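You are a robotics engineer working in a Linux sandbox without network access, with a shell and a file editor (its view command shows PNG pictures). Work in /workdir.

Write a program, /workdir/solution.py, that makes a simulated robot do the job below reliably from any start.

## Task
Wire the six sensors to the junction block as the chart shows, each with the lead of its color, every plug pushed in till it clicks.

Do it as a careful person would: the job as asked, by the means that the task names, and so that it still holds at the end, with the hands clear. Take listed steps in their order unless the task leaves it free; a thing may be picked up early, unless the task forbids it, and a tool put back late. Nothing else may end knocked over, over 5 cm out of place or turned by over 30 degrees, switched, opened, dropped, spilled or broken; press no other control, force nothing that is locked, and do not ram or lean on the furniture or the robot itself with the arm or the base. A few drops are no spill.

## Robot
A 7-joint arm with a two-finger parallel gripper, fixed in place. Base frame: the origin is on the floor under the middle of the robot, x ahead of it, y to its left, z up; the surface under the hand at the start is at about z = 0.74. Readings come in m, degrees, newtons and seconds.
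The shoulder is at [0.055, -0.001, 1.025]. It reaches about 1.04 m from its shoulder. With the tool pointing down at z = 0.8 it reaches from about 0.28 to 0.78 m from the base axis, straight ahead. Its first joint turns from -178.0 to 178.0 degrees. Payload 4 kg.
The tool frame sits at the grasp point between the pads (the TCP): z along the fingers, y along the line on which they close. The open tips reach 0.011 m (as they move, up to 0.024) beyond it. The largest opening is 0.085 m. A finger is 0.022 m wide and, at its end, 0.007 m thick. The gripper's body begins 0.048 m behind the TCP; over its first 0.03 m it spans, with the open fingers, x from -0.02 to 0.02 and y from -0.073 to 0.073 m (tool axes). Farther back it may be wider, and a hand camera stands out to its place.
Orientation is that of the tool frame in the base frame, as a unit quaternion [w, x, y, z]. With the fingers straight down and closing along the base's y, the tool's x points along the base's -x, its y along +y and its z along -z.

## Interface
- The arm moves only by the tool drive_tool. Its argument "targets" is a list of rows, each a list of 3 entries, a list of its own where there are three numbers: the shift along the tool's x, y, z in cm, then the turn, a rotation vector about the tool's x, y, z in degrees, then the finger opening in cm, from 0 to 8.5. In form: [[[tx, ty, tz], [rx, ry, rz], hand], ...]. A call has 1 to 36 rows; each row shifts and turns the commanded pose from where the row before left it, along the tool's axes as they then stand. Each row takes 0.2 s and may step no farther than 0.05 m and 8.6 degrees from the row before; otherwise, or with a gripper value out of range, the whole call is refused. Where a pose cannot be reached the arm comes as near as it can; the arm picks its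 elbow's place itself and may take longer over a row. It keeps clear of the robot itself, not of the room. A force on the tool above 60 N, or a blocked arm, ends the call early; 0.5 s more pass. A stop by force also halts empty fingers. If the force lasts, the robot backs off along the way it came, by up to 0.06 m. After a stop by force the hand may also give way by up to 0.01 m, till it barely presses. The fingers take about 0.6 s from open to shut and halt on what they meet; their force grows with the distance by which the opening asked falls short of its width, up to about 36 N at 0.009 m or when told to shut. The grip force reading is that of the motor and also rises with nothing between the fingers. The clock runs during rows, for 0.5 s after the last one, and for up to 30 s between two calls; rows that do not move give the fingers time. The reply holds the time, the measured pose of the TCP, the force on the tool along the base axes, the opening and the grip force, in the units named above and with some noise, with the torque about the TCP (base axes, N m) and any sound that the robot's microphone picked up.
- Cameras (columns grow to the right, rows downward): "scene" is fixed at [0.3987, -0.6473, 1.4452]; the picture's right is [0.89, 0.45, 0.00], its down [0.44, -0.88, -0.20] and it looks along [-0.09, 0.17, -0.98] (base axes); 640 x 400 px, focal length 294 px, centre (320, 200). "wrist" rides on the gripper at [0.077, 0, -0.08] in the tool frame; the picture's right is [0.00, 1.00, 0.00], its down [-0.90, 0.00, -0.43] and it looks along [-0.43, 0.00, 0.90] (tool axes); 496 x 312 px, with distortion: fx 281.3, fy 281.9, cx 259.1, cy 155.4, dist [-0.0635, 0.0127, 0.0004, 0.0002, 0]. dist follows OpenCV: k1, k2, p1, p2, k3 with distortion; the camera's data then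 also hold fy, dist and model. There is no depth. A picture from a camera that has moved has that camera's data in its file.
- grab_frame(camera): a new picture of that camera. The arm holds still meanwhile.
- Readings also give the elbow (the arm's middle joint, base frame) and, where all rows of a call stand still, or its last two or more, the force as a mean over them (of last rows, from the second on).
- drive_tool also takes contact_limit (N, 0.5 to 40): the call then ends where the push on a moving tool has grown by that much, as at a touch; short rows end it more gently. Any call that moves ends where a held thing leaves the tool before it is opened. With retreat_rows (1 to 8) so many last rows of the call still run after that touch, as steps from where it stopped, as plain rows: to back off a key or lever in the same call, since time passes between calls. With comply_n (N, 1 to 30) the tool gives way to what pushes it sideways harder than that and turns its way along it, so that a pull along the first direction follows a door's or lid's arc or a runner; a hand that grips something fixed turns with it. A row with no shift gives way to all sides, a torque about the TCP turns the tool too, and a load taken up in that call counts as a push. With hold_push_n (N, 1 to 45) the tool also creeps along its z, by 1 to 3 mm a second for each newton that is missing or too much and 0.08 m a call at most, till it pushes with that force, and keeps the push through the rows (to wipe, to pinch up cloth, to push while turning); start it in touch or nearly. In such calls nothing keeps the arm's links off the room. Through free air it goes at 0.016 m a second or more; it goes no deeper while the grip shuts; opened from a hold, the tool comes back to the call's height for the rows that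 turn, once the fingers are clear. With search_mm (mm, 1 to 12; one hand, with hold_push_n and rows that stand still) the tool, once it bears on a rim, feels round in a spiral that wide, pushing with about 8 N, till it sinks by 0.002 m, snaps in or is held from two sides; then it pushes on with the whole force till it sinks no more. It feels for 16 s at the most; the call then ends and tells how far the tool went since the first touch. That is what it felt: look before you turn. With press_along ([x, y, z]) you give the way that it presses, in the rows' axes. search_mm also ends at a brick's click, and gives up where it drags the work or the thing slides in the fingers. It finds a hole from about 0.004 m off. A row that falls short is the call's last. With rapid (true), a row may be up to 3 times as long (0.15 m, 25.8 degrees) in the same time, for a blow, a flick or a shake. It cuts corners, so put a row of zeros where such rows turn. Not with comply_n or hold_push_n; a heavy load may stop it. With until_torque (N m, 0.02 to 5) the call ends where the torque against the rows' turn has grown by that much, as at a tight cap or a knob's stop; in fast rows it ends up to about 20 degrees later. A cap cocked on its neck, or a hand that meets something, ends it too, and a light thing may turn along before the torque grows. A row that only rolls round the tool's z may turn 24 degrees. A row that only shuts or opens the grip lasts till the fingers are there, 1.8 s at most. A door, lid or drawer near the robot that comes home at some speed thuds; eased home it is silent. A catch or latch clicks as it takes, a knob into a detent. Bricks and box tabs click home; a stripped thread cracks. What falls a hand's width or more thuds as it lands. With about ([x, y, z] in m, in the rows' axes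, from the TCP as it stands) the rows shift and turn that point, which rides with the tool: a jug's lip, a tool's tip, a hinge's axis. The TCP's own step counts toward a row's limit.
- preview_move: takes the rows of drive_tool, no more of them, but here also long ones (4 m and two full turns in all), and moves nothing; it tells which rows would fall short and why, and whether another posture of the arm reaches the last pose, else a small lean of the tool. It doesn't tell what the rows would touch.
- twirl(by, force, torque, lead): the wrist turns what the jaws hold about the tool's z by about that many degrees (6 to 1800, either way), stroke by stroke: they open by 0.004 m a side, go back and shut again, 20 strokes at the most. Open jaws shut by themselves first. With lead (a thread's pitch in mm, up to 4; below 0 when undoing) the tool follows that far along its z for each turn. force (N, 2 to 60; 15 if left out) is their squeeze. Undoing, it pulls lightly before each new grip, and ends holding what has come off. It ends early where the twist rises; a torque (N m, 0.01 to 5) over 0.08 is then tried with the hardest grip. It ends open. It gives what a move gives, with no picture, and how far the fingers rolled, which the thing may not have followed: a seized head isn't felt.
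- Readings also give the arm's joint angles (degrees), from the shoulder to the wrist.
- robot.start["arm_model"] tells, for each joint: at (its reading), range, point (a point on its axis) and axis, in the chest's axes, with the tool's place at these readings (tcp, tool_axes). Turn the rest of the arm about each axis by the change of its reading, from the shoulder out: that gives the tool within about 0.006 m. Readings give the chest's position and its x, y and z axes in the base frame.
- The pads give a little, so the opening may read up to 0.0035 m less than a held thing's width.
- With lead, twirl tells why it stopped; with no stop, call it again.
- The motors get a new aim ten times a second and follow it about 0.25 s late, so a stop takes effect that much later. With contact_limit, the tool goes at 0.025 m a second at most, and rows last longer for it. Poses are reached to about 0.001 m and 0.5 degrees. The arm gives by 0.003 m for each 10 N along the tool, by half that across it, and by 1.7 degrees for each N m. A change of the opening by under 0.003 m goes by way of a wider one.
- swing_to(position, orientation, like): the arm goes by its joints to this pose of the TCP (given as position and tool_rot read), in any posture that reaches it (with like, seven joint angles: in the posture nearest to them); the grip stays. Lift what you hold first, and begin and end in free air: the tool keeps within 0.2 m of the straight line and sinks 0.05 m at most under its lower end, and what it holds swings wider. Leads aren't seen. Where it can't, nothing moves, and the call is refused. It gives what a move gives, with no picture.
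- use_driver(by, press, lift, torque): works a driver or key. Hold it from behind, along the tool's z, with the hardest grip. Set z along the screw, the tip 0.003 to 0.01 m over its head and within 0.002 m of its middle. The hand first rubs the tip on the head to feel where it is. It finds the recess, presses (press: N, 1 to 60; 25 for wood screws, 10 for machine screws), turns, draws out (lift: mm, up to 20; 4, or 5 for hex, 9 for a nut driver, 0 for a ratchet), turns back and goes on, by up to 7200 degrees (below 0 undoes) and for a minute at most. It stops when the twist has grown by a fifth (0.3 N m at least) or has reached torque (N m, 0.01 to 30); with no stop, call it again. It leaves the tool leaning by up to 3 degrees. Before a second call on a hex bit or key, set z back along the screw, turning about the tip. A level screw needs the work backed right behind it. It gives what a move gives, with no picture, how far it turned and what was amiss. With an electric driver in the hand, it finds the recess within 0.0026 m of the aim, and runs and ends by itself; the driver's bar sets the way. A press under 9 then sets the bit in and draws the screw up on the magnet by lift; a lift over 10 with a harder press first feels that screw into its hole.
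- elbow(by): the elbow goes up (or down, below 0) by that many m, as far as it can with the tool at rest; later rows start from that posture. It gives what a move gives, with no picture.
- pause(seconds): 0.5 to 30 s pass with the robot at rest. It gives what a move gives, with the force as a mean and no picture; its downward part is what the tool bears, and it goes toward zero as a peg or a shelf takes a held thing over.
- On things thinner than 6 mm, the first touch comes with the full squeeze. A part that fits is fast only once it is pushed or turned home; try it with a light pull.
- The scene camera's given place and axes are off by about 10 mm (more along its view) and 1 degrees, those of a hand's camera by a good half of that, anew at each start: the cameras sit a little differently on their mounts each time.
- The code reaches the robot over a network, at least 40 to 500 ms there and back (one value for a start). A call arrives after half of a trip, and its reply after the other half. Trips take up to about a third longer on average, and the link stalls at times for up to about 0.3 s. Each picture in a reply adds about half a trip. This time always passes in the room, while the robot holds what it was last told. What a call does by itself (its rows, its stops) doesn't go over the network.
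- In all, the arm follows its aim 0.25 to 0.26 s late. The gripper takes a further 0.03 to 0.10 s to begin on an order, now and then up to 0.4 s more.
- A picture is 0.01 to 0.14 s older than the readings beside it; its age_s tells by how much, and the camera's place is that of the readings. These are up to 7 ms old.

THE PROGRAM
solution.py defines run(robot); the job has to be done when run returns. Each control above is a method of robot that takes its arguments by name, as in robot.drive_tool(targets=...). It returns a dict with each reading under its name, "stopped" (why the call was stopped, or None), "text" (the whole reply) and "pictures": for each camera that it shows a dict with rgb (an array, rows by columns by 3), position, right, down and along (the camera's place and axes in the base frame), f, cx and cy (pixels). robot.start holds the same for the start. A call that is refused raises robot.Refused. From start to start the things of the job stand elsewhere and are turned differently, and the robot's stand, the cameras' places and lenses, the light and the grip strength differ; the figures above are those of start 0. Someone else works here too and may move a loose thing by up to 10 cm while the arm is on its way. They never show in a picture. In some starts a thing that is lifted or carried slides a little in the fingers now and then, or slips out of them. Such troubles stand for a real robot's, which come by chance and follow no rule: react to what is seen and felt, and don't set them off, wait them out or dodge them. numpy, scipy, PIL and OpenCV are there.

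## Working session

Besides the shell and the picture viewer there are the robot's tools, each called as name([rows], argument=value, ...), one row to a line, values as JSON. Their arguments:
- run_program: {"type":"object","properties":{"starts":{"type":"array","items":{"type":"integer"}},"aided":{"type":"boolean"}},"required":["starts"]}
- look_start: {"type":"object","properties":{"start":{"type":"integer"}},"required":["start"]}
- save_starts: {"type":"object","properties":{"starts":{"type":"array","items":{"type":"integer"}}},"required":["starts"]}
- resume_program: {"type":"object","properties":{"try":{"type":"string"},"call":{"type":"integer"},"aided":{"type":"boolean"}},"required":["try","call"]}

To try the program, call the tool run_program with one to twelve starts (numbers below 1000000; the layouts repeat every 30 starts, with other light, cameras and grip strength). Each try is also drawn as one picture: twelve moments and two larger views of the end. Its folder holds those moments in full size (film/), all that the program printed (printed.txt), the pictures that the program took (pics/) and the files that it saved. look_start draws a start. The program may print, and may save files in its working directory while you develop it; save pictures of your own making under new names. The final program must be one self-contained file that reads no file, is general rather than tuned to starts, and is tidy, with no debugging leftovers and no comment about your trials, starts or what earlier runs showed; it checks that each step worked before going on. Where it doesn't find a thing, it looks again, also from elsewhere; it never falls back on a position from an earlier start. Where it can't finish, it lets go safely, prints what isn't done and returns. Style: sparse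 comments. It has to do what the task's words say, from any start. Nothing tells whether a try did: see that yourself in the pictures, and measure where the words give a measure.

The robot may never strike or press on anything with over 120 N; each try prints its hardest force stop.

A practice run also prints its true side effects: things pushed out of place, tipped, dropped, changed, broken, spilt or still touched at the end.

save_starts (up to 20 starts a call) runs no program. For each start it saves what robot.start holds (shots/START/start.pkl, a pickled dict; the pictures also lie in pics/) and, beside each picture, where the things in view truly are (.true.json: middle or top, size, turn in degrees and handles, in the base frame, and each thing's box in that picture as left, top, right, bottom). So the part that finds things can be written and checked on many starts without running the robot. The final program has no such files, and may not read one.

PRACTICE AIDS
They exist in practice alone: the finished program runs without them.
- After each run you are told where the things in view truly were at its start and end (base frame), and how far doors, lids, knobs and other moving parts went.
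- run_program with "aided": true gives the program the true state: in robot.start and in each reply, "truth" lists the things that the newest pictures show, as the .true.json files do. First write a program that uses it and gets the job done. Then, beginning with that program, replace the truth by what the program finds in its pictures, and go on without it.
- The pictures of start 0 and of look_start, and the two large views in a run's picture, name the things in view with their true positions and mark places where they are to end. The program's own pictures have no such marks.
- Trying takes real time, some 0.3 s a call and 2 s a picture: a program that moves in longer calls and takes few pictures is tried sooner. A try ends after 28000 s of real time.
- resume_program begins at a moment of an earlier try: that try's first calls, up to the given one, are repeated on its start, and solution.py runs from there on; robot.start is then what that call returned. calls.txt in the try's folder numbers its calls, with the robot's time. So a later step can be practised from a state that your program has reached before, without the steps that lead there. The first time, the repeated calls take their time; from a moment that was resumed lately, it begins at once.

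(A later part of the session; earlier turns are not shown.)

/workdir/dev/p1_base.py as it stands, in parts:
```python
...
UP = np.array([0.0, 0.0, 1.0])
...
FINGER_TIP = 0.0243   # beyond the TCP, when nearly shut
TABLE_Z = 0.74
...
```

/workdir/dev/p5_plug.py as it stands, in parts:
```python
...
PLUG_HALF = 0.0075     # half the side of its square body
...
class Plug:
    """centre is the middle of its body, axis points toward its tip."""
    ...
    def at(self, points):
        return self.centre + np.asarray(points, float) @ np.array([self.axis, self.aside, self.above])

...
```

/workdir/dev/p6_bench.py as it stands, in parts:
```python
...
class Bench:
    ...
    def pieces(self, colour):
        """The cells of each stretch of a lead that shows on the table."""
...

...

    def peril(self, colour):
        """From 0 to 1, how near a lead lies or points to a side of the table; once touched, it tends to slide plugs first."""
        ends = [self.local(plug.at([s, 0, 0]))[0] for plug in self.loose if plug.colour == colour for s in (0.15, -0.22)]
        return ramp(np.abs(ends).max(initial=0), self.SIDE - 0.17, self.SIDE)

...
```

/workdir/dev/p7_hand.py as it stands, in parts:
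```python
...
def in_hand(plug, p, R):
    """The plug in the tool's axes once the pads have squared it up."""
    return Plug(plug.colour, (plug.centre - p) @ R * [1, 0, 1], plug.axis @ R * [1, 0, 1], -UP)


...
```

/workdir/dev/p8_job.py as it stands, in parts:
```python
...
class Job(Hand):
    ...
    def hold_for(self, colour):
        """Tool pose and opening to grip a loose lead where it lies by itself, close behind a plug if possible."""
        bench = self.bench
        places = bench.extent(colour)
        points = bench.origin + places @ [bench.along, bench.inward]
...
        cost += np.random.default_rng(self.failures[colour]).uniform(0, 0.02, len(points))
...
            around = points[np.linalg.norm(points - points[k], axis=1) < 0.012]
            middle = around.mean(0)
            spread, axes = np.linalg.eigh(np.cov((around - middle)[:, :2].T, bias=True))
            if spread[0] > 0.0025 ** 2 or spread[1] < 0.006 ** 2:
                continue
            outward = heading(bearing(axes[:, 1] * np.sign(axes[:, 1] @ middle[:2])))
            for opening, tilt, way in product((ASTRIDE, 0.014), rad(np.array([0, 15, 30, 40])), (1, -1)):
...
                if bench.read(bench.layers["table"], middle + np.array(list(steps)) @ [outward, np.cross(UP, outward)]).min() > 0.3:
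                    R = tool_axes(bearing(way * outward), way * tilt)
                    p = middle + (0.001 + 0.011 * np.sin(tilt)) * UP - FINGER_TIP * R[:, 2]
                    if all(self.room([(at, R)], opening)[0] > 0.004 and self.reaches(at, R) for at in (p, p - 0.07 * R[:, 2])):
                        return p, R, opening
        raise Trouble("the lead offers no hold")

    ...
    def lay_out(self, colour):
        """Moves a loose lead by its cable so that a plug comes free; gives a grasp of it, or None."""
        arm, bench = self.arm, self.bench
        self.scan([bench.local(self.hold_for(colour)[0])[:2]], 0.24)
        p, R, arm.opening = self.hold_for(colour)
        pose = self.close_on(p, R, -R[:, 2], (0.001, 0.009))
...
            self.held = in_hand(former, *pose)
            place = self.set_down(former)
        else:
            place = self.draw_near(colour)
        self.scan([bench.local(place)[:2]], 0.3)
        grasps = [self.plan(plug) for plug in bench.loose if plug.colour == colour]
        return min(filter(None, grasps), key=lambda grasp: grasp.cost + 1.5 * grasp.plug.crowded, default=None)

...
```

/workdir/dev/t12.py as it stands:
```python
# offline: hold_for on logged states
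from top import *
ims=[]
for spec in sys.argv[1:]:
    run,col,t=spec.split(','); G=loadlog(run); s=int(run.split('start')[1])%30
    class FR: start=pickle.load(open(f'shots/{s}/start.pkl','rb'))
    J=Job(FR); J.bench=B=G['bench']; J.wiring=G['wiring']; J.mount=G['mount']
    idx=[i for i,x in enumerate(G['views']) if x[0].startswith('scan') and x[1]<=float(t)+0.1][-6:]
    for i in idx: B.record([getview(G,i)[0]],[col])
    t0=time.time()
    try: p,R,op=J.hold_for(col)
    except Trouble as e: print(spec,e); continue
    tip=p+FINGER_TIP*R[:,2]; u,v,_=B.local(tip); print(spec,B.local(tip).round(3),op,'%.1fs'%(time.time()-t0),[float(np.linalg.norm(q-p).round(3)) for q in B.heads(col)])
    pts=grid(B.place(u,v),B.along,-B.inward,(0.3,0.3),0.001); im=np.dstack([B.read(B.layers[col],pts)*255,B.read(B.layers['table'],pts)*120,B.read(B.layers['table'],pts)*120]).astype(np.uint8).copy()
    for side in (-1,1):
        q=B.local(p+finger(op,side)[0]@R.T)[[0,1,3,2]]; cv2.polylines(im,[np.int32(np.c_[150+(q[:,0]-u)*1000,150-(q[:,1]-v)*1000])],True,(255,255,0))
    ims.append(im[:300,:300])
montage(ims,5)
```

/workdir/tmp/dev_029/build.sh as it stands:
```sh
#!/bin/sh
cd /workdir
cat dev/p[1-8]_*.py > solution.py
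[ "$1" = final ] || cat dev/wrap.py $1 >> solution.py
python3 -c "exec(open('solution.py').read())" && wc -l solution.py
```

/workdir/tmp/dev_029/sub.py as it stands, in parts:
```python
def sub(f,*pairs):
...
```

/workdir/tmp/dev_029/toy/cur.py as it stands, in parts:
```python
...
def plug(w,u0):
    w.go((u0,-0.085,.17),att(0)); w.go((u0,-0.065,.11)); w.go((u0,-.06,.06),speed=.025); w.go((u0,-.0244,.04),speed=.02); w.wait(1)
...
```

View /workdir/tmp/a.png

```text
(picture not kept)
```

```bash
cd /workdir/dev; python3 - <<'EOF'
from sub import sub
sub('p6_bench.py', '    def peril(self, colour):', '''    def heads(self, colour):
        """Where a loose lead's plugs are, also those that lie too close together to be told apart."""
        thick = ndimage.uniform_filter(self.layers[colour], 13) > 0.93
        lumps = [self.cells[tuple(cells[thick[tuple(cells.T)]].T)] for cells in self.pieces(colour)]
        return [plug.centre for plug in self.loose if plug.colour == colour] + [lump.mean(0) for lump in lumps if len(lump)]

    def peril(self, colour):''')
sub('p8_job.py', '''        necks = [np.linalg.norm(points - plug.at([-0.06, 0, 0]), axis=1) for plug in bench.loose if plug.colour == colour]
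        cost = np.min(necks + [np.ones(len(points))], 0) + bench''', '''        ways = np.min([np.linalg.norm(points - head, axis=1) for head in bench.heads(colour)] + [np.ones(len(points))], 0)
        cost = abs(ways - 0.065) + bench''',
'''        for k in np.argsort(cost)[::5]:
''', '''        cost += 5 * np.maximum(np.linalg.norm(points[:, :2], axis=1) - 0.88, 0)
        for k in np.argsort(cost)[::9]:
''', 'opening / 2 + 0.009, 5)', 'opening * 0.6 + 0.008, 6)',
('        plugs = [plug for plug in bench.loose if plug.colour == colour]\n        bench.loose, self.missed', '            self.held = in_hand(former'), '''        way = min(((head - p - FINGER_TIP * R[:, 2]) * [1, 1, 0] for head in bench.heads(colour)), key=np.linalg.norm, default=UP)
        bench.loose, self.missed[colour] = [plug for plug in bench.loose if plug.colour != colour], []
        if np.linalg.norm(way) < 0.15:
            former = Plug(colour, [*(p + FINGER_TIP * R[:, 2] + way)[:2], TABLE_Z + PLUG_HALF], way)
''')
EOF
cd ..; dev/build.sh; sed -i 's/\[np.linalg.norm(q.centre-p).round(3) for q in B.loose\]/[float(np.linalg.norm(q-p).round(3)) for q in B.heads(col)]/' dev/t12.py;  python3 dev/t12.py 033_start112,red,1623 033_start112,white,1305 033_start112,red,1830 033_start106,yellow,877 033_start106,red,991 033_start106,red,1557 033_start106,yellow,1883 033_start97,white,1155 033_start97,red,1475 033_start97,white,1326 033_start49,red,1090 029_start34,orange,1000 029_start67,orange,1362 029_start76,white,1451 029_start76,white,1620
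```

```text
1811 solution.py
033_start112,red,1623 [-0.474  0.078  0.001] 0.014 0.1s [0.066, 0.072, 0.073]
033_start112,white,1305 [0.369 0.132 0.001] 0.026 0.1s [0.068, 0.075]
033_start112,red,1830 [-0.414  0.064  0.001] 0.026 0.1s [0.068, 0.087, 0.091]
033_start106,yellow,877 [0.312 0.165 0.001] 0.026 0.1s [0.109]
033_start106,red,991 [-0.45   0.28   0.008] 0.026 6.6s [0.225, 0.226, 0.234]
033_start106,red,1557 [-0.457  0.013  0.001] 0.014 0.1s [0.067, 0.088, 0.074]
033_start106,yellow,1883 [ 0.532 -0.119  0.001] 0.026 0.1s [0.064, 0.078]
033_start97,white,1155 [0.43  0.126 0.004] 0.014 0.2s [0.077, 0.073]
033_start97,red,1475 [-0.459  0.089  0.001] 0.026 0.1s [0.066, 0.07]
033_start97,white,1326 [0.4   0.104 0.001] 0.026 0.1s [0.067, 0.084]
033_start49,red,1090 [-0.515  0.159  0.007] 0.014 0.2s [0.094]
029_start34,orange,1000 [0.469 0.185 0.004] 0.014 0.2s [0.073, 0.082, 0.081]
029_start67,orange,1362 [0.482 0.081 0.004] 0.026 0.2s []
029_start76,white,1451 [0.446 0.075 0.001] 0.026 0.1s [0.068, 0.079]
029_start76,white,1620 [0.43  0.321 0.007] 0.026 0.5s []
```

View /workdir/tmp/a.png

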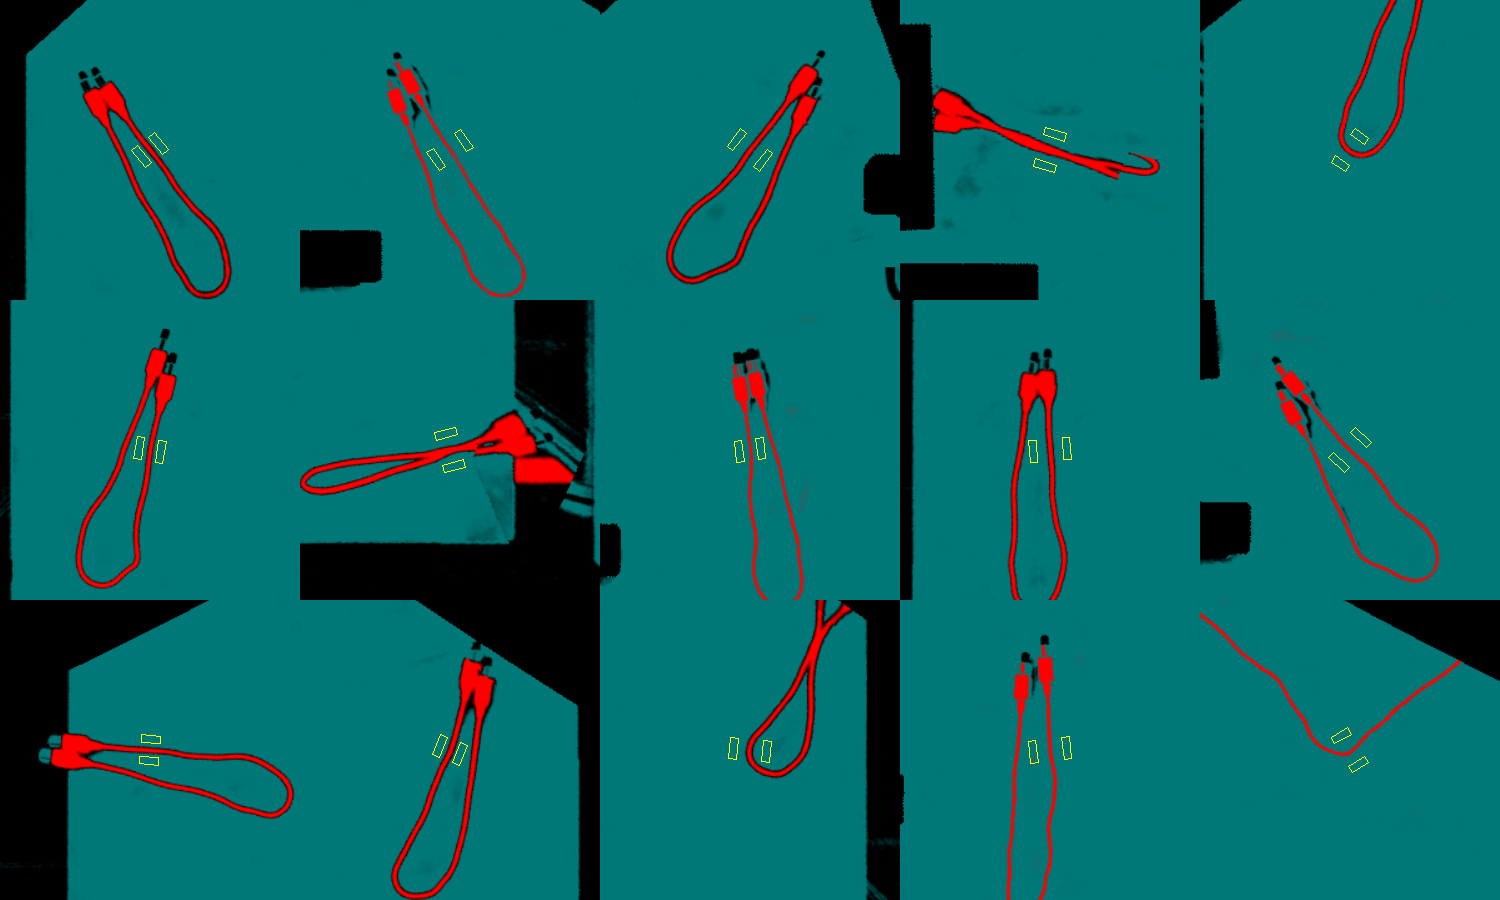

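```bash
cd /workdir; ls; ls dev; cat dev/build.sh; wc -l dev/p*.py solution.py; ls tries 2>/dev/null | tail -20
```

```text
dev
mont.py
pics
runs
shots
solution.py
start0
tmp
build.sh
e1.py
e2.py
e3.py
e4.py
e5.py
e6.py
e7.py
e8.py
e9.py
env.py
landings.py
layouts.py
lg.py
lib0.py
m1.py
m2.py
m3.py
m4.py
m5.py
mkfast.py
mont.py
moves.py
p1_base.py
p2_view.py
p3_rail.py
p4_chart.py
p5_plug.py
p6_bench.py
p7_hand.py
p8_job.py
show.py
show.sh
sub.py
t1.py
t10.py
t11.py
t12.py
t2.py
t3.py
t4.py
t5.py
t6.py
t7.py
t8.py
t9.py
top.py
tops.py
toy
wrap.py
x_crawl.py
x_fast.py
x_land.py
x_lay.py
x_model.py
x_short.py
x_unplug.py
x_watch.py
#!/bin/sh
cd /workdir
cat dev/p[1-8]_*.py > solution.py
[ "$1" = final ] || cat dev/wrap.py $1 >> solution.py
python3 -c "exec(open('solution.py').read())" && wc -l solution.py
   286 dev/p1_base.py
   159 dev/p2_view.py
   162 dev/p3_rail.py
    93 dev/p4_chart.py
   167 dev/p5_plug.py
   121 dev/p6_bench.py
   221 dev/p7_hand.py
   518 dev/p8_job.py
  1811 solution.py
  3538 total
```

```bash
cd /workdir; cat dev/p8_job.py; cat dev/wrap.py
```

```text
# --------------------------------------------------------------------- job

TRIES = 10         # for each lead
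SPAN = 0.34        # how far apart a lead's plugs may be put
HANGING = 0.55     # the height at which a lead hangs free
OVER_RAIL = 0.05   # and how much more it needs to clear the rail
SIDES = {SENSORS: -1, BLOCK: 1}
STATIONS = {-1: [(-0.4, 0.15), (-0.4, -0.05)], 0: [(0, -0.03)], 1: [(0.4, -0.05), (0.4, 0.15)]}
EVERYWHERE = [*STATIONS[-1], *STATIONS[0], *STATIONS[1]]


class Job(Hand):
    def __init__(self, robot):
        super().__init__(robot)
        self.wiring = {}
        self.failures = dict.fromkeys(COLOURS, 0)
        self.missed = {colour: [] for colour in COLOURS}   # places where a plug could not be taken

    # ---- getting to know the bench

    def find_rail(self):
        best = (0.0, None)
        for z, side in product((1.24, 1.3), (0, -40, 40, -75, 75)):
            if self.arm.swing(0.46 * heading(rad(side)) + z * UP, tool_axes(rad(side), rad(25))):
                best = max(best, rail_in(self.look([])), key=lambda found: found[0])
            if best[0] > 0.62:
                break
        if best[0] < 0.5:
            raise Trouble("the sensors and the block are not in sight")
        return best[1]

    def view_chart(self, attempt=0):
        """Finds where the chart stands, and gives its lines if they can be read."""
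        bench = self.bench
        u, distance = ((0, 0.45), (0.08, 0.38), (-0.08, 0.38), (0, 0.55))[attempt % 4]
        view = self.look_at(bench.place(u, 0.2, 0.13), distance, bench.yaw, (60, 50, 70), [])
        chart = view and chart_in(view, bench.origin, bench.yaw)
        if chart:
            bench.chart = chart
            return read_chart(view, chart)
        return None

    def measure_rows(self, attempt):
        rows, views = list(self.bench.rows.values()), []
        for k, row in enumerate(rows):
            view = self.look_at(row.centre, 0.24 + 0.02 * attempt, row.yaw)
            if view:
                views.append(view)
                yaws, lifts = row.yaw + rad(np.arange(-6, 7, 1.5)), np.linspace(-0.024, 0.024, 5)
                score, found = match_tops(view, [(row.kind, 0)], row.centre, yaws, lifts, (0.36, 0.2), 0.002)
                rows[k] = found[0] if score > 0.6 else row
        for k, side in ((1, 1), (0, 1), (0, -1), (1, -1)):
            point = rows[k].sockets.mean(0)
            views.append(self.look_at(point, 0.2 + 0.01 * attempt, bearing(point) + side * rad(152 - 8 * attempt), (-15, -5, -25)))
        return survey([view for view in views if view], rows)

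    def prepare(self):
        self.rise(TABLE_Z + 0.42)
        for attempt in range(3):
            self.bench = None
            self.bench = Bench(self.find_rail(), None)
            self.view_chart(attempt)
            measured = self.measure_rows(attempt)
            self.rise(TABLE_Z + 0.42)
            if measured:
                break
        else:
            raise Trouble("the sockets could not be measured")
        self.bench, self.mount = Bench(measured[0], self.bench.chart), measured[1]
        for attempt in range(8):
            self.wiring = self.view_chart(attempt) or {}
            if self.wiring:
                return
        raise Trouble("the chart could not be read")

    def unfinished(self):
        return [colour for colour in self.wiring if len(self.bench.ends_done(colour)) < 2]

    def scan(self, places, distance=0.42):
        views = [self.look_at(self.bench.place(u, v), distance) for u, v in places]
        self.bench.record([view for view in views if view], self.unfinished())

    def side_of(self, point):
        return 1 if self.bench.local(point)[0] > 0 else -1

    # ---- planning

    def socket(self, colour, kind):
        row = self.bench.rows[kind]
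        return row.sockets[self.wiring[colour][kind == BLOCK]], row.inward

    def offset(self, colour, kind):
        """How far the lead's socket in this row is from the middle of the rail."""
        return abs(self.bench.local(self.socket(colour, kind)[0])[0])

    def row_costs(self, plug):
        """A lead's free end stays clear of the rail if its first socket is an outer one, on the side to which it curls."""
        twins = [other.centre - plug.centre for other in self.bench.loose
                 if other.colour == plug.colour and 0.015 < np.linalg.norm(other.centre - plug.centre) < 0.3]
        curl = -np.sign(twins[0] @ plug.aside) if twins else 0
        return {kind: 70 * max(0.0, 0.15 - self.offset(plug.colour, kind)) + 1.75 * (1 - curl * side)
                + 1.0 * (side != self.side_of(plug.centre)) for kind, side in SIDES.items()}

    def row_for(self, plug):
        done = self.bench.ends_done(plug.colour)
        return min((kind for kind in SIDES if kind not in done), key=self.row_costs(plug).get)

    def anchor(self, colour):
        """Where the cable leaves the lead's seated plug, if it has one."""
        done = self.bench.ends_done(colour)
        return self.bench.seated[colour, done[0]].at([-0.03, 0, 0]) if done else None

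    def before(self, held, kind, gap, height=0.0):
        """The tool pose with the held plug's tip this far before its socket."""
        socket, inward = self.socket(held.colour, kind)
        return tool_for(held, socket - (PLUG_TIP + gap) * inward + height * UP, inward)

    def fits(self, held, kind, margin=0.004):
        home, hover = self.before(held, kind, SEATED - PLUG_TIP), self.before(held, kind, 0.03, 0.07)
        return held.axis[0] > 0.7 and self.room([home], 0.024)[0] > margin and self.reaches(*home) and self.reaches(*hover)

    def plan(self, plug, styles=STYLES):
        """The cheapest grasp of a plug, or None; it gets more wary with each miss at that place."""
        solids = self.obstacles() + [other.solid() for other in self.bench.loose if other is not plug]
        misses = sum(np.linalg.norm(plug.centre - place) < 0.015 for place in self.missed[plug.colour])
        begun = bool(self.bench.ends_done(plug.colour))
        floor = TABLE_Z + (CABLE + 0.0005 if plug.crowded and misses else 0.0015)
        best = None
        for style in styles if misses < 3 - begun else ():
            if best and style[0] >= best.cost:
                break
            grasp = Grasp(plug, style, floor)
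            room = self.room(grasp.sweep(), grasp.opening, solids).min() - 0.002 * misses
            if room > 0.001 and grasp.depth < 0.027 and self.reaches(grasp.p, grasp.R) and self.reaches(grasp.above, grasp.R):
                grasp.direct = self.fits(in_hand(plug, grasp.p, grasp.R), self.row_for(plug))
                grasp.cost += 200 * max(0.0, 0.006 - room) + 2 * (not grasp.direct) + 2 * misses
                if (grasp.direct or not begun) and (not best or grasp.cost < best.cost):
                    best = grasp
        return best

    def landing(self, colour, kind):
        """Where the free end can best come down while the other goes to this row, and how cramped it is there."""
        bench, side, first = self.bench, SIDES[kind], self.offset(colour, kind)
        clutter = bench.clutter(colour)
        best_u, best_v = ((0.41, -0.02), (0.45, -0.04), (0.42, 0.02))[self.failures[colour] % 3]
        options = []
        for u, v in product(np.arange(0.38, 0.525, 0.01), np.arange(-0.06, 0.041, 0.01)):
            rest = min(u, first + 0.28)
            trail = [(u, v + 0.03), (u, v), (rest, v - 0.01), (0.8 * rest + 0.2 * first, v - 0.08)]
            cramped = bench.read(clutter, np.array([bench.place(side * a, b) for a, b in trail])).mean()
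            options.append((cramped + 0.25 * np.hypot(u - best_u, v - best_v) + 0.4 * (u - rest), side * u, v))
        cost, u, v = min(options)
        return bench.place(u, v), cost

    def urgency(self, colour):
        """Leads go first that lie where the wiring will run, or that could be pushed off the table."""
        u, v = self.bench.extent(colour).T
        return 4 * ramp(np.sum((abs(u) < 0.3) & (v < 0.06)), 50, 300) + 8 * self.bench.peril(colour)

    def choose(self, colours):
        """The grasp that promises least trouble, or None."""
        options = []
        for colour in colours:
            covered = self.bench.covered_by(colour, [other for other in self.unfinished() if other != colour])
            for plug in self.bench.loose:
                grasp = plug.colour == colour and self.plan(plug)
                if grasp:
                    cost = 0.4 * grasp.cost + 0.8 * plug.crowded + 4 * plug.covered + 5 * min(covered, 2) + 1.5 * self.failures[colour]
                    if not self.bench.ends_done(colour):
                        kind = self.row_for(plug)
                        cost += 0.4 * self.row_costs(plug)[kind] + 25 * self.landing(colour, kind)[1] - self.urgency(colour)
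                    options.append((cost, grasp))
        return min(options, key=lambda option: option[0])[1] if options else None

    # ---- moving leads

    def hang(self, foot, lean):
        """Lifts the held lead till it hangs free above a place, or beside it if the lead catches."""
        arm, bench = self.arm, self.bench
        u, v, _ = bench.local(foot)
        self.carry([(arm.position + 0.05 * UP, arm.axes)])
        for du, dv in ((0, 0), (0, -0.08), (0.08, -0.04), (-0.08, -0.04)):
            top = bench.place(u + du, v + dv, HANGING + OVER_RAIL * (abs(u + du) < 0.34))
            with suppress(Trouble):
                return self.carry([(bench.place(u + du, v + dv, 0.24), arm.axes), (top, tool_axes(bearing(top), lean / 2 + rad(35)))])
            if not self.holds():
                break
        raise Trouble("the lead caught or slipped")

    def lay(self, kind, lean):
        """Sets the hanging lead's free end on the table and draws the rest toward the robot; gives that place."""
        bench, side = self.bench, SIDES[kind]
        spot, _ = self.landing(self.held.colour, kind)
        (u, v, _), (here, _, _) = bench.local(np.array([spot, self.arm.position])) * [side, 1, 1]

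        def pose(u, v, height, yaw=25, tilt=lean / 2 + rad(30)):
            return bench.place(side * u, v, height), tool_axes(bench.yaw + side * rad(yaw), tilt)

        if here < 0.34:
            self.carry([pose(max(here, -0.36), 0, HANGING + OVER_RAIL)], guarded=False)
            self.carry([pose(way, 0, HANGING + OVER_RAIL) for way in (0, 0.37) if way > here], guarded=False)
        self.carry([pose(u, v + 0.035, HANGING)], guarded=False)
        self.carry([pose(u, v + 0.035, 0.48), pose(u - 0.085, v - 0.07, 0.32),
                    pose(self.offset(self.held.colour, kind) + 0.02, -0.11, 0.18, 12, lean)], guarded=False)
        return spot

    def cross_over(self, anchor):
        """Brings the held end of a half-wired lead above its other end."""
        arm, bench = self.arm, self.bench
        u, v, _ = bench.local(arm.position)
        R = tool_axes(bench.yaw, np.arcsin(np.clip(arm.axes[2, 0], 0, 0.6)))
        first = bench.local(anchor)[0]
        self.carry([(arm.position + 0.06 * UP, arm.axes),
                    (bench.place(0.75 * u + 0.25 * first, -0.1 if v < 0.03 else 0.6 * v, 0.18), arm.axes),
                    (bench.place(first, -0.1, 0.22), R)])

    def set_down(self, former=None):
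        """Lays the held plug on a clear spot nearby, well beside its former line, where it can be taken; gives that spot."""
        arm, anchor = self.arm, self.anchor(self.held.colour)
        points, cost = self.bench.spots(self.held.colour)
        way = np.linalg.norm((points - arm.position - arm.axes @ self.held.centre)[:, :2], axis=1)
        cost += 0.4 * way + 2 * np.maximum(np.linalg.norm(points[:, :2], axis=1) - 0.74, 0)
        if former:
            cost += 2 * np.maximum(0.1 - abs((points - former.centre) @ former.aside), 0)
        if anchor is None:
            cost += np.maximum(0.08 - self.bench.local(points)[:, 1], 0)
        else:
            cost += 10 * (np.linalg.norm(points - anchor, axis=1) > SPAN)
        facing = bearing(arm.axes @ self.held.axis)
        for k in np.argsort(cost)[:120:3]:
            for yaw in sorted(bearing(points[k]) + rad(np.array([0, 30, -30, 60, -60])), key=lambda yaw: abs(wrap(yaw - facing))):
                p, R = tool_for(self.held, points[k] + (PLUG_HALF + 0.001) * UP, heading(yaw))
                for level in (p[2] + 0.05, p[2] + 0.16) if self.free(p, R) and self.reaches(p + 0.1 * UP, R) else ():
                    stops = [(arm.position + max(0.0, level - arm.position[2]) * UP, arm.axes), (p + (level - p[2]) * UP, R)]
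                    if self.room(route(stops), arm.width).min() > 0.01:
                        self.carry(stops + [(p + 0.02 * UP, R)])
                        arm.shift(p - arm.position, step=0.004, contact_limit=4)
                        self.release()
                        return points[k]
        raise Trouble("no place to lay the plug")

    def hold_for(self, colour):
        """Tool pose and opening to grip a loose lead where it lies by itself, close behind a plug if possible."""
        bench = self.bench
        places = bench.extent(colour)
        points = bench.origin + places @ [bench.along, bench.inward]
        ways = np.min([np.linalg.norm(points - head, axis=1) for head in bench.heads(colour)] + [np.ones(len(points))], 0)
        cost = abs(ways - 0.065) + bench.read(bench.clutter(colour), points) + 0.3 * abs(abs(places[:, 0]) - 0.43)
        cost += np.random.default_rng(self.failures[colour]).uniform(0, 0.02, len(points))
        cost += 5 * np.maximum(np.linalg.norm(points[:, :2], axis=1) - 0.88, 0)
        for k in np.argsort(cost)[::9]:
            around = points[np.linalg.norm(points - points[k], axis=1) < 0.012]
            middle = around.mean(0)
            spread, axes = np.linalg.eigh(np.cov((around - middle)[:, :2].T, bias=True))
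            if spread[0] > 0.0025 ** 2 or spread[1] < 0.006 ** 2:
                continue
            outward = heading(bearing(axes[:, 1] * np.sign(axes[:, 1] @ middle[:2])))
            for opening, tilt, way in product((ASTRIDE, 0.014), rad(np.array([0, 15, 30, 40])), (1, -1)):
                steps = product((-0.011, 0, 0.011), np.outer((-1, 1), np.linspace(0.008, opening * 0.6 + 0.008, 6)).ravel())
                if bench.read(bench.layers["table"], middle + np.array(list(steps)) @ [outward, np.cross(UP, outward)]).min() > 0.3:
                    R = tool_axes(bearing(way * outward), way * tilt)
                    p = middle + (0.001 + 0.011 * np.sin(tilt)) * UP - FINGER_TIP * R[:, 2]
                    if all(self.room([(at, R)], opening)[0] > 0.004 and self.reaches(at, R) for at in (p, p - 0.07 * R[:, 2])):
                        return p, R, opening
        raise Trouble("the lead offers no hold")

    def draw_near(self, colour):
        """Lifts a loose lead by its cable and lays it on a clear strip, its plugs away from the robot and the table's side."""
        arm, bench = self.arm, self.bench
        side, clutter = self.side_of(arm.position), bench.clutter(colour)
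< truncated lines 273-317 >
...self.bench.rows[kind].inward
        home, _ = self.before(self.held, kind, SEATED - PLUG_TIP)
        along = (arm.axes.T @ inward).tolist()
        arm.sounds.clear()
        arm.drive([], rest=3, hold_push_n=24, search_mm=6, press_along=along)
        if not arm.clicked() and (home - arm.position) @ inward < 0.008:
            arm.drive([], rest=8, hold_push_n=30, press_along=along)
        arm.drive([], rest=2)

    def stays(self, kind):
        """Whether the held plug holds in its socket against a light pull."""
        arm, inward, pushed = self.arm, self.bench.rows[kind].inward, self.arm.position
        if self.holds():
            arm.shift(-0.01 * inward, step=0.0007, contact_limit=5 + max(0.0, -arm.force @ inward))
        return self.holds() and (pushed - arm.position) @ inward < 0.003

    def seat(self, kind, regripped=False):
        """Pushes the held plug in and lets go if it stays; one that stays without a click is pushed once more."""
        colour = self.held.colour
        socket, inward = self.socket(colour, kind)
        self.push_home(kind)
        if not self.stays(kind):
            self.arm.shift(-0.025 * inward, step=0.003, contact_limit=20)
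            return False
        self.bench.seated[colour, kind] = Plug(colour, socket - SEATED * inward, inward)
        self.release()
        return self.arm.clicked() or regripped or self.reseat(colour, kind)

    def take_seated(self, colour, kind):
        plug = self.bench.seated[colour, kind]
        try:
            self.take(Grasp(plug.moved(along=-0.001), STYLES[0], TABLE_Z))
        except Empty:
            del self.bench.seated[colour, kind]
            raise
        del self.bench.seated[colour, kind]
        self.held = self.held.moved(along=0.001)

    def reseat(self, colour, kind):
        """Takes a fresh, square hold of a plug in its socket and pushes again."""
        self.take_seated(colour, kind)
        return self.seat(kind, regripped=True)

    def plug_in(self, kind):
        self.carry([self.before(self.held, kind, 0.05, 0.13), self.before(self.held, kind, 0.03, 0.07)])
        for _ in range(3):
            self.line_up(kind)
            if self.seat(kind):
                return
        raise Trouble("the plug did not go in")

    def pick_up(self, grasp, creeping):
        """Looks at the plug again and takes it, if creeping where it will be by then; gives the grasp used."""
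        bench = self.bench
        if not creeping and bench.chart.solid().distance(grasp.p) < 0.12:
            self.view_chart()
        colour, place = grasp.plug.colour, grasp.plug.centre
        try:
            for _ in range(3):
                expected, plug = grasp.plug, self.sight(grasp, creeping)
                grasp, way = self.plan(plug, [grasp.style]) or self.plan(plug), plug.centre - expected.centre
                if not grasp:
                    break
                if creeping or np.linalg.norm(way) < 0.02:
                    self.take(grasp, way / (plug.time - expected.time) * (creeping and np.linalg.norm(way) > 0.006))
                    return grasp
            self.missed[colour] += [place] * 2 * (grasp is None)
            raise Trouble("the plug is hemmed in")
        except Trouble:
            self.missed[colour].append(place)
            raise

    def wire(self, grasp, creeping=False):
        """Takes a plug and seats it, or lays it where it can be taken better."""
        bench, colour = self.bench, grasp.plug.colour
        grasp = self.pick_up(grasp, creeping)
        side, kind, anchor = self.side_of(grasp.plug.centre), self.row_for(grasp.plug), self.anchor(colour)
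        bench.loose = [other for other in bench.loose if other.colour != colour]
        places = STATIONS[side]
        if not grasp.direct:
            return self.scan([bench.local(self.set_down(grasp.plug))[:2], *places])
        if anchor is None:
            self.hang(grasp.plug.at([-0.06, 0, 0]), grasp.style[2])
            places = (SIDES[kind] != side) * places + [bench.local(self.lay(kind, grasp.style[2]))[:2]]
        else:
            self.cross_over(anchor)
        self.plug_in(kind)
        self.scan(places)

    def start_over(self, colour):
        """Pulls a half-wired lead out again and lays its free end anew."""
        bench, kind = self.bench, self.bench.ends_done(colour)[0]
        self.take_seated(colour, kind)
        self.arm.shift(-0.03 * bench.rows[kind].inward, step=0.002, contact_limit=20)
        bench.loose = [other for other in bench.loose if other.colour != colour]
        self.missed[colour] = []
        try:
            self.hang(bench.place(SIDES[kind] * 0.3, -0.14), 0.0)
            spot = self.lay(kind, 0.0)
        finally:
            if self.holds():
                self.plug_in(kind)
        self.scan([bench.local(spot)[:2]])

    def let_go(self):
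        """Leaves whatever is held on the table and lifts the hand."""
        arm = self.arm
        if self.holds():
            with suppress(Trouble):
                self.set_down()
        if arm.opening == 0:
            if arm.width > 0.001:
                if arm.position[2] > TABLE_Z + 0.3 and not (self.held and self.bench.ends_done(self.held.colour)):
                    arm.move(self.bench.place(0.43 * self.side_of(arm.position), 0.05, 0.3), step=0.01, contact_limit=15)
                arm.shift((TABLE_Z + 0.03 - arm.position[2]) * UP, step=0.005, contact_limit=15)
            self.release()
        self.rise(TABLE_Z + 0.2)

    def search(self, colour):
        """Looks again, closer and wherever the lead shows, till a plug of it can be grasped."""
        bench, done = self.bench, self.bench.ends_done(colour)
        if done:
            self.scan([(SIDES[done[0]] * 0.36, -0.02)], 0.3)
            self.scan(STATIONS[SIDES[done[0]]])
            return self.choose([colour])
        self.scan(EVERYWHERE)
        places = [*product((-0.5, -0.3, -0.1, 0.1, 0.3, 0.5), (-0.1, 0.1)), *product((-0.5, -0.3, 0.3, 0.5), (0.3,))]
        shown = bench.extent(colour)
        for place in places:
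            grasp = self.choose([colour])
            if grasp:
                return grasp
            if not len(shown) or np.linalg.norm(shown - place, axis=1).min() < 0.12:
                self.scan([place], 0.3)
        return self.choose([colour])

    def advance(self):
        """Does the next step; tells whether any was left."""
        colours = [colour for colour in self.unfinished() if self.failures[colour] < TRIES]
        colours = [colour for colour in colours if self.bench.ends_done(colour)] or colours
        if not colours:
            return False
        grasp = self.choose(colours)
        colour = grasp.plug.colour if grasp else min(colours, key=self.failures.get)
        try:
            grasp = grasp or self.search(colour)
            self.failures[colour] += not (grasp and grasp.direct)
            if grasp:
                self.wire(grasp)
            elif self.bench.ends_done(colour):
                self.start_over(colour)
            else:
                grasp = self.lay_out(colour)
                if grasp:
                    self.wire(grasp, creeping=True)
        except Trouble:
            self.failures[colour] += 1
            self.let_go()
            self.scan(EVERYWHERE)
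        return True

    # ---- checking

    def doubtful(self):
        """The seated plugs that don't look it from either of two views."""
        bench, doubts = self.bench, []
        for kind, row in bench.rows.items():
            plugs = {key: plug for key, plug in bench.seated.items() if key[1] == kind}
            for distance, skew in ((0.22, 0), (0.27, 0.5)):
                view = plugs and self.look_at(row.sockets.mean(0) - SEATED * row.inward, distance, row.yaw + skew, solids=bench.fixtures())
                for key, plug in list(plugs.items()) if view else []:
                    seen = fit_plug(plug, [view], dict(along=0.002, aside=0.001, yaw=0.03))
                    if seen.body > 0.55 and np.linalg.norm(seen.centre - plug.centre) < 0.002:
                        del plugs[key]
            doubts += plugs
        return doubts

    def work(self):
        self.prepare()
        for _ in range(3):
            self.scan(EVERYWHERE)
            while self.advance():
                pass
            for colour, kind in self.doubtful():
                try:
                    self.reseat(colour, kind) or self.plug_in(kind)
                except Trouble:
                    self.let_go()
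            if all(self.failures[colour] >= TRIES for colour in self.unfinished()):
                break


def run(robot):
    job = Job(robot)
    try:
        job.work()
    except (Trouble, robot.Refused) as trouble:
        print("Stopped:", trouble)
    job.let_go()
    job.rise()
    left = job.unfinished() if job.wiring else COLOURS
    print("Not wired: the " + ", ".join(left) + " lead" if left else "All six sensors are wired.")


# ======== development logging
import pickle, time, functools, traceback
LOG = dict(views=[], lines=[], maps=[])
def _say(job, *a):
    line = '%6.1f ' % job.arm.reply.get('time_s', 0) + ' '.join(str(x) for x in a)
    LOG['lines'].append(line)
def _L(job, p): return job.bench.local(np.asarray(p)).round(3).tolist()
def _P(job, p): return '%s%s y%d p%d b%.2f n%.2f%s%s' % (p.colour, _L(job, p.centre), np.degrees(wrap(bearing(p.axis) - job.bench.yaw)), np.degrees(np.arcsin(p.axis[2])), p.body, p.nose, ' crowded' * bool(p.crowded), ' covered' * bool(p.covered))
def _H(h): return 'c%s pitch%.1f yaw%.1f' % ((h.centre * 1000).round(1).tolist(), np.degrees(np.arcsin(h.axis[2])), np.degrees(np.arcsin(h.axis[1])))
def _G(job, g): return '%s flip%d tilt%d roll%d op%.3f cost%.1f %s' % (_P(job, g.plug), g.style[1], round(np.degrees(g.style[2])), round(np.degrees(g.style[3])), g.opening, g.cost, 'direct' if g.direct else 'INDIRECT')
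EVENTS = []
def _hook(cls, name, before=None, after=None):
    f = getattr(cls, name)
    @functools.wraps(f)
    def g(self, *a, **k):
        if before: before(self, *a, **k)
        try:
            r = f(self, *a, **k)
        except Trouble as t:
            if not hasattr(t, 'said'):
                t.said = 1
                _say(self, '!! TROUBLE in', name, t, '|', self.arm.reply.get('stopped'), '| w', self.arm.width, _L(self, self.arm.position) if self.bench else '', self.arm.reply['text'][-150:] if 'reach' in self.arm.reply['text'] else '')
                EVENTS.append('%d:%s:%s' % (self.arm.reply.get('time_s', 0), name, t))
            raise
        if after: after(self, r, *a, **k)
        return r
    setattr(cls, name, g)
_grab = Hand.look
def _look(self, solids=None):
    import inspect
    v = _grab(self, solids)
    tag = '/'.join(f.function for f in inspect.stack()[1:5] if f.function not in ('g', '<listcomp>', 'look_at'))
    LOG['views'].append((tag, self.arm.reply['time_s'], dict(rgb=cv2.imencode('.jpg', v.rgb, [1, 97, cv2.IMWRITE_JPEG_SAMPLING_FACTOR, cv2.IMWRITE_JPEG_SAMPLING_FACTOR_444])[1], **{k: x for k, x in v.__dict__.items() if k not in ('maps', 'clear', 'rgb')}),
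                         self.held and self.held.__dict__, list(self.bench.seated) if self.bench else []))
    _say(self, '   view', len(LOG['views']) - 1, tag, np.degrees(self.arm.joints).round().astype(int).tolist())
    return v
Hand.look = _look
_hook(Job, 'prepare', after=lambda s, r: (_say(s, 'prepared', s.wiring, s.mount.round(4)), LOG.update(mount=s.mount, rows=[r.values for r in s.bench.rows.values()], chart=(s.bench.chart.foot, s.bench.chart.yaw), wiring=s.wiring)))
_hook(Job, 'measure_rows', after=lambda s, r, a: r or EVENTS.append('survey failed'))
_hook(Job, 'scan', after=lambda s, r, *a: _say(s, 'scan', '; '.join(_P(s, p) for p in s.bench.loose)))
_hook(Job, 'wire', before=lambda s, g, **k: _say(s, 'WIRE', _G(s, g), s.bench.ends_done(g.plug.colour)))
_hook(Job, 'sight', after=lambda s, r, g, *a: _say(s, ' sight', _P(s, r)))
_hook(Job, 'take', before=lambda s, g, d=0: _say(s, ' take', _G(s, g), 'DRIFT %s' % (1000 * d).round(1) if np.any(d) else ''), after=lambda s, r, g, d=0: _say(s, ' took', s.arm.width, _H(s.held), 'off', ((s.arm.position - g.p) * 1000).round(1)))
_hook(Job, 'lay', after=lambda s, r, *a: _say(s, ' laid', _L(s, r)))
_hook(Job, 'start_over', before=lambda s, c: (_say(s, 'START OVER', c), EVENTS.append('%d:over %s' % (s.arm.reply['time_s'], c))))
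_hook(Job, 'refit_held', after=lambda s, r: _say(s, ' refit', _H(s.held), s.arm.width))
def _pushed(s, r, kind):
    r = s.arm.clicked()
    _say(s, ' pushed', r, s.arm.sounds, 'off', (1000 * (s.bench.local(s.arm.position) - s.bench.local(s.before(s.held, kind, SEATED - PLUG_TIP)[0]))).round(1))
    if not r or not s.arm.sounds: EVENTS.append('%d:push %s %s' % (s.arm.reply['time_s'], r, s.arm.sounds))
_hook(Job, 'push_home', after=_pushed)
_hook(Job, 'stays', after=lambda s, r, k: r or _say(s, ' did not stay'))
_hook(Job, 'reseat', before=lambda s, *a: (_say(s, 'RESEAT', a), EVENTS.append('%d:reseat' % s.arm.reply['time_s'])))
_hook(Job, 'set_down', after=lambda s, r, *a: (_say(s, ' set down', _L(s, r)), EVENTS.append('%d:setdown' % s.arm.reply['time_s'])))
_hook(Job, 'search', before=lambda s, c: (_say(s, 'SEARCH', c), EVENTS.append('%d:search %s' % (s.arm.reply['time_s'], c))))
_hook(Job, 'lay_out', before=lambda s, c: (_say(s, 'DRAG', c), EVENTS.append('%d:drag %s' % (s.arm.reply['time_s'], c))))
_hook(Job, 'hold_for', after=lambda s, r, c: _say(s, ' hold', _L(s, r[0]), r[2]))
_hook(Job, 'draw_near', before=lambda s, c: (_say(s, ' draw near'), EVENTS.append('near')))
_hook(Job, 'doubtful', after=lambda s, r: (_say(s, 'doubtful', r), r and EVENTS.append('doubt %s' % r)))
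for _n in ('travel', 'carry', 'plug_in', 'close_on', 'way_to', 'hold_for', 'line_up', 'pick_up'): _hook(Job, _n)
class Abort(Exception): pass
LIMITS = [2600, 10]
_drive = Arm.drive
def _drv(self, rows, rest=0, **o):
    if self.reply.get('time_s', 0) > LIMITS[0] or sum(e.count(':') > 1 for e in EVENTS) > LIMITS[1]: raise Abort()
    r = _drive(self, rows, rest, **o)
    if not r or 'hold_push_n' in o or self.reply.get('heard'):
        LOG['lines'].append('%6.1f      drive %s stop=%s heard=%s F=%s w=%s j=%s %s' % (self.reply['time_s'], {k: round(float(v)) for k, v in o.items() if k != 'press_along'}, str(self.reply['stopped'])[11:45], self.reply.get('heard'), self.force.tolist(), self.width, self.reply['joint angles'] if not r and not o else '', self.reply.get('the tool went since the first touch', '')))
    return r
Arm.drive = _drv
_run = run
def run(robot):
    t0 = time.process_time()
    try:
        _run(robot)
    except Abort:
        print('ABORTED')
    except Exception:
        print(traceback.format_exc()[-900:])
    print('cpu %.0f views %d' % (time.process_time() - t0, len(LOG['views'])), LOG['lines'][-1][:7], EVENTS)
    open('log.txt', 'w').write('\n'.join(LOG['lines']))
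    pickle.dump(LOG, open('log.pkl', 'wb'))
```

```bash
cd /workdir; dev/build.sh; sed -n 268,322p dev/p8_job.py
```

```text
1811 solution.py

    def draw_near(self, colour):
        """Lifts a loose lead by its cable and lays it on a clear strip, its plugs away from the robot and the table's side."""
        arm, bench = self.arm, self.bench
        side, clutter = self.side_of(arm.position), bench.clutter(colour)
        strips = [np.linspace(bench.place(side * (u - 0.07), 0.2), bench.place(side * u, -0.1), 9) for u in np.arange(0.44, 0.53, 0.02)]
        strip = min(strips, key=lambda strip: bench.read(clutter, strip).mean() + 0.1 * abs(side * bench.local(strip[0])[0] - 0.4))
        R = tool_axes(bench.yaw + side * rad(85))
        self.carry([(arm.position + 0.05 * UP, arm.axes), (arm.position + 0.44 * UP, arm.axes)])
        self.carry([(strip[1] + 0.44 * UP, R), (strip[1] + 0.33 * UP, R)], guarded=False)
        self.carry([(strip[-3] + 0.13 * UP, R), (strip[-1] + 0.03 * UP, R)])
        self.release()
        return strip[2]

    def lay_out(self, colour):
        """Moves a loose lead by its cable so that a plug comes free; gives a grasp of it, or None."""
        arm, bench = self.arm, self.bench
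        self.scan([bench.local(self.hold_for(colour)[0])[:2]], 0.24)
        p, R, arm.opening = self.hold_for(colour)
        pose = self.close_on(p, R, -R[:, 2], (0.001, 0.009))
        way = min(((head - p - FINGER_TIP * R[:, 2]) * [1, 1, 0] for head in bench.heads(colour)), key=np.linalg.norm, default=UP)
        bench.loose, self.missed[colour] = [plug for plug in bench.loose if plug.colour != colour], []
        if np.linalg.norm(way) < 0.15:
            former = Plug(colour, [*(p + FINGER_TIP * R[:, 2] + way)[:2], TABLE_Z + PLUG_HALF], way)
            self.held = in_hand(former, *pose)
            place = self.set_down(former)
        else:
            place = self.draw_near(colour)
        self.scan([bench.local(place)[:2]], 0.3)
        grasps = [self.plan(plug) for plug in bench.loose if plug.colour == colour]
        return min(filter(None, grasps), key=lambda grasp: grasp.cost + 1.5 * grasp.plug.crowded, default=None)

    # ---- plugging in

    def line_up(self, kind):
        """Brings the held plug before its socket, looking till it is found where it is thought to be."""
        for _ in range(3):
            tip = self.held.at([PLUG_TIP, 0, 0])
            self.carry([self.before(self.held, kind, 0.025, 0.02)])
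            self.refit_held()
            if not self.fits(self.held, kind, -0.002):
                raise Trouble("the plug has turned in the fingers")
            if np.linalg.norm(self.held.at([PLUG_TIP, 0, 0]) - tip) < 0.003:
                break
        self.carry([self.before(self.held, kind, 0.012)])
        self.arm.settle(*self.before(self.held, kind, 0.004))

    def push_home(self, kind):
        arm = self.arm
        inward = self.bench.rows[kind].inward
        home, _ = self.before(self.held, kind, SEATED - PLUG_TIP)
        along = (arm.axes.T @ inward).tolist()
        arm.sounds.clear()
        arm.drive([], rest=3, hold_push_n=24, search_mm=6, press_along=along)
        if not arm.clicked() and (home - arm.position) @ inward < 0.008:
```

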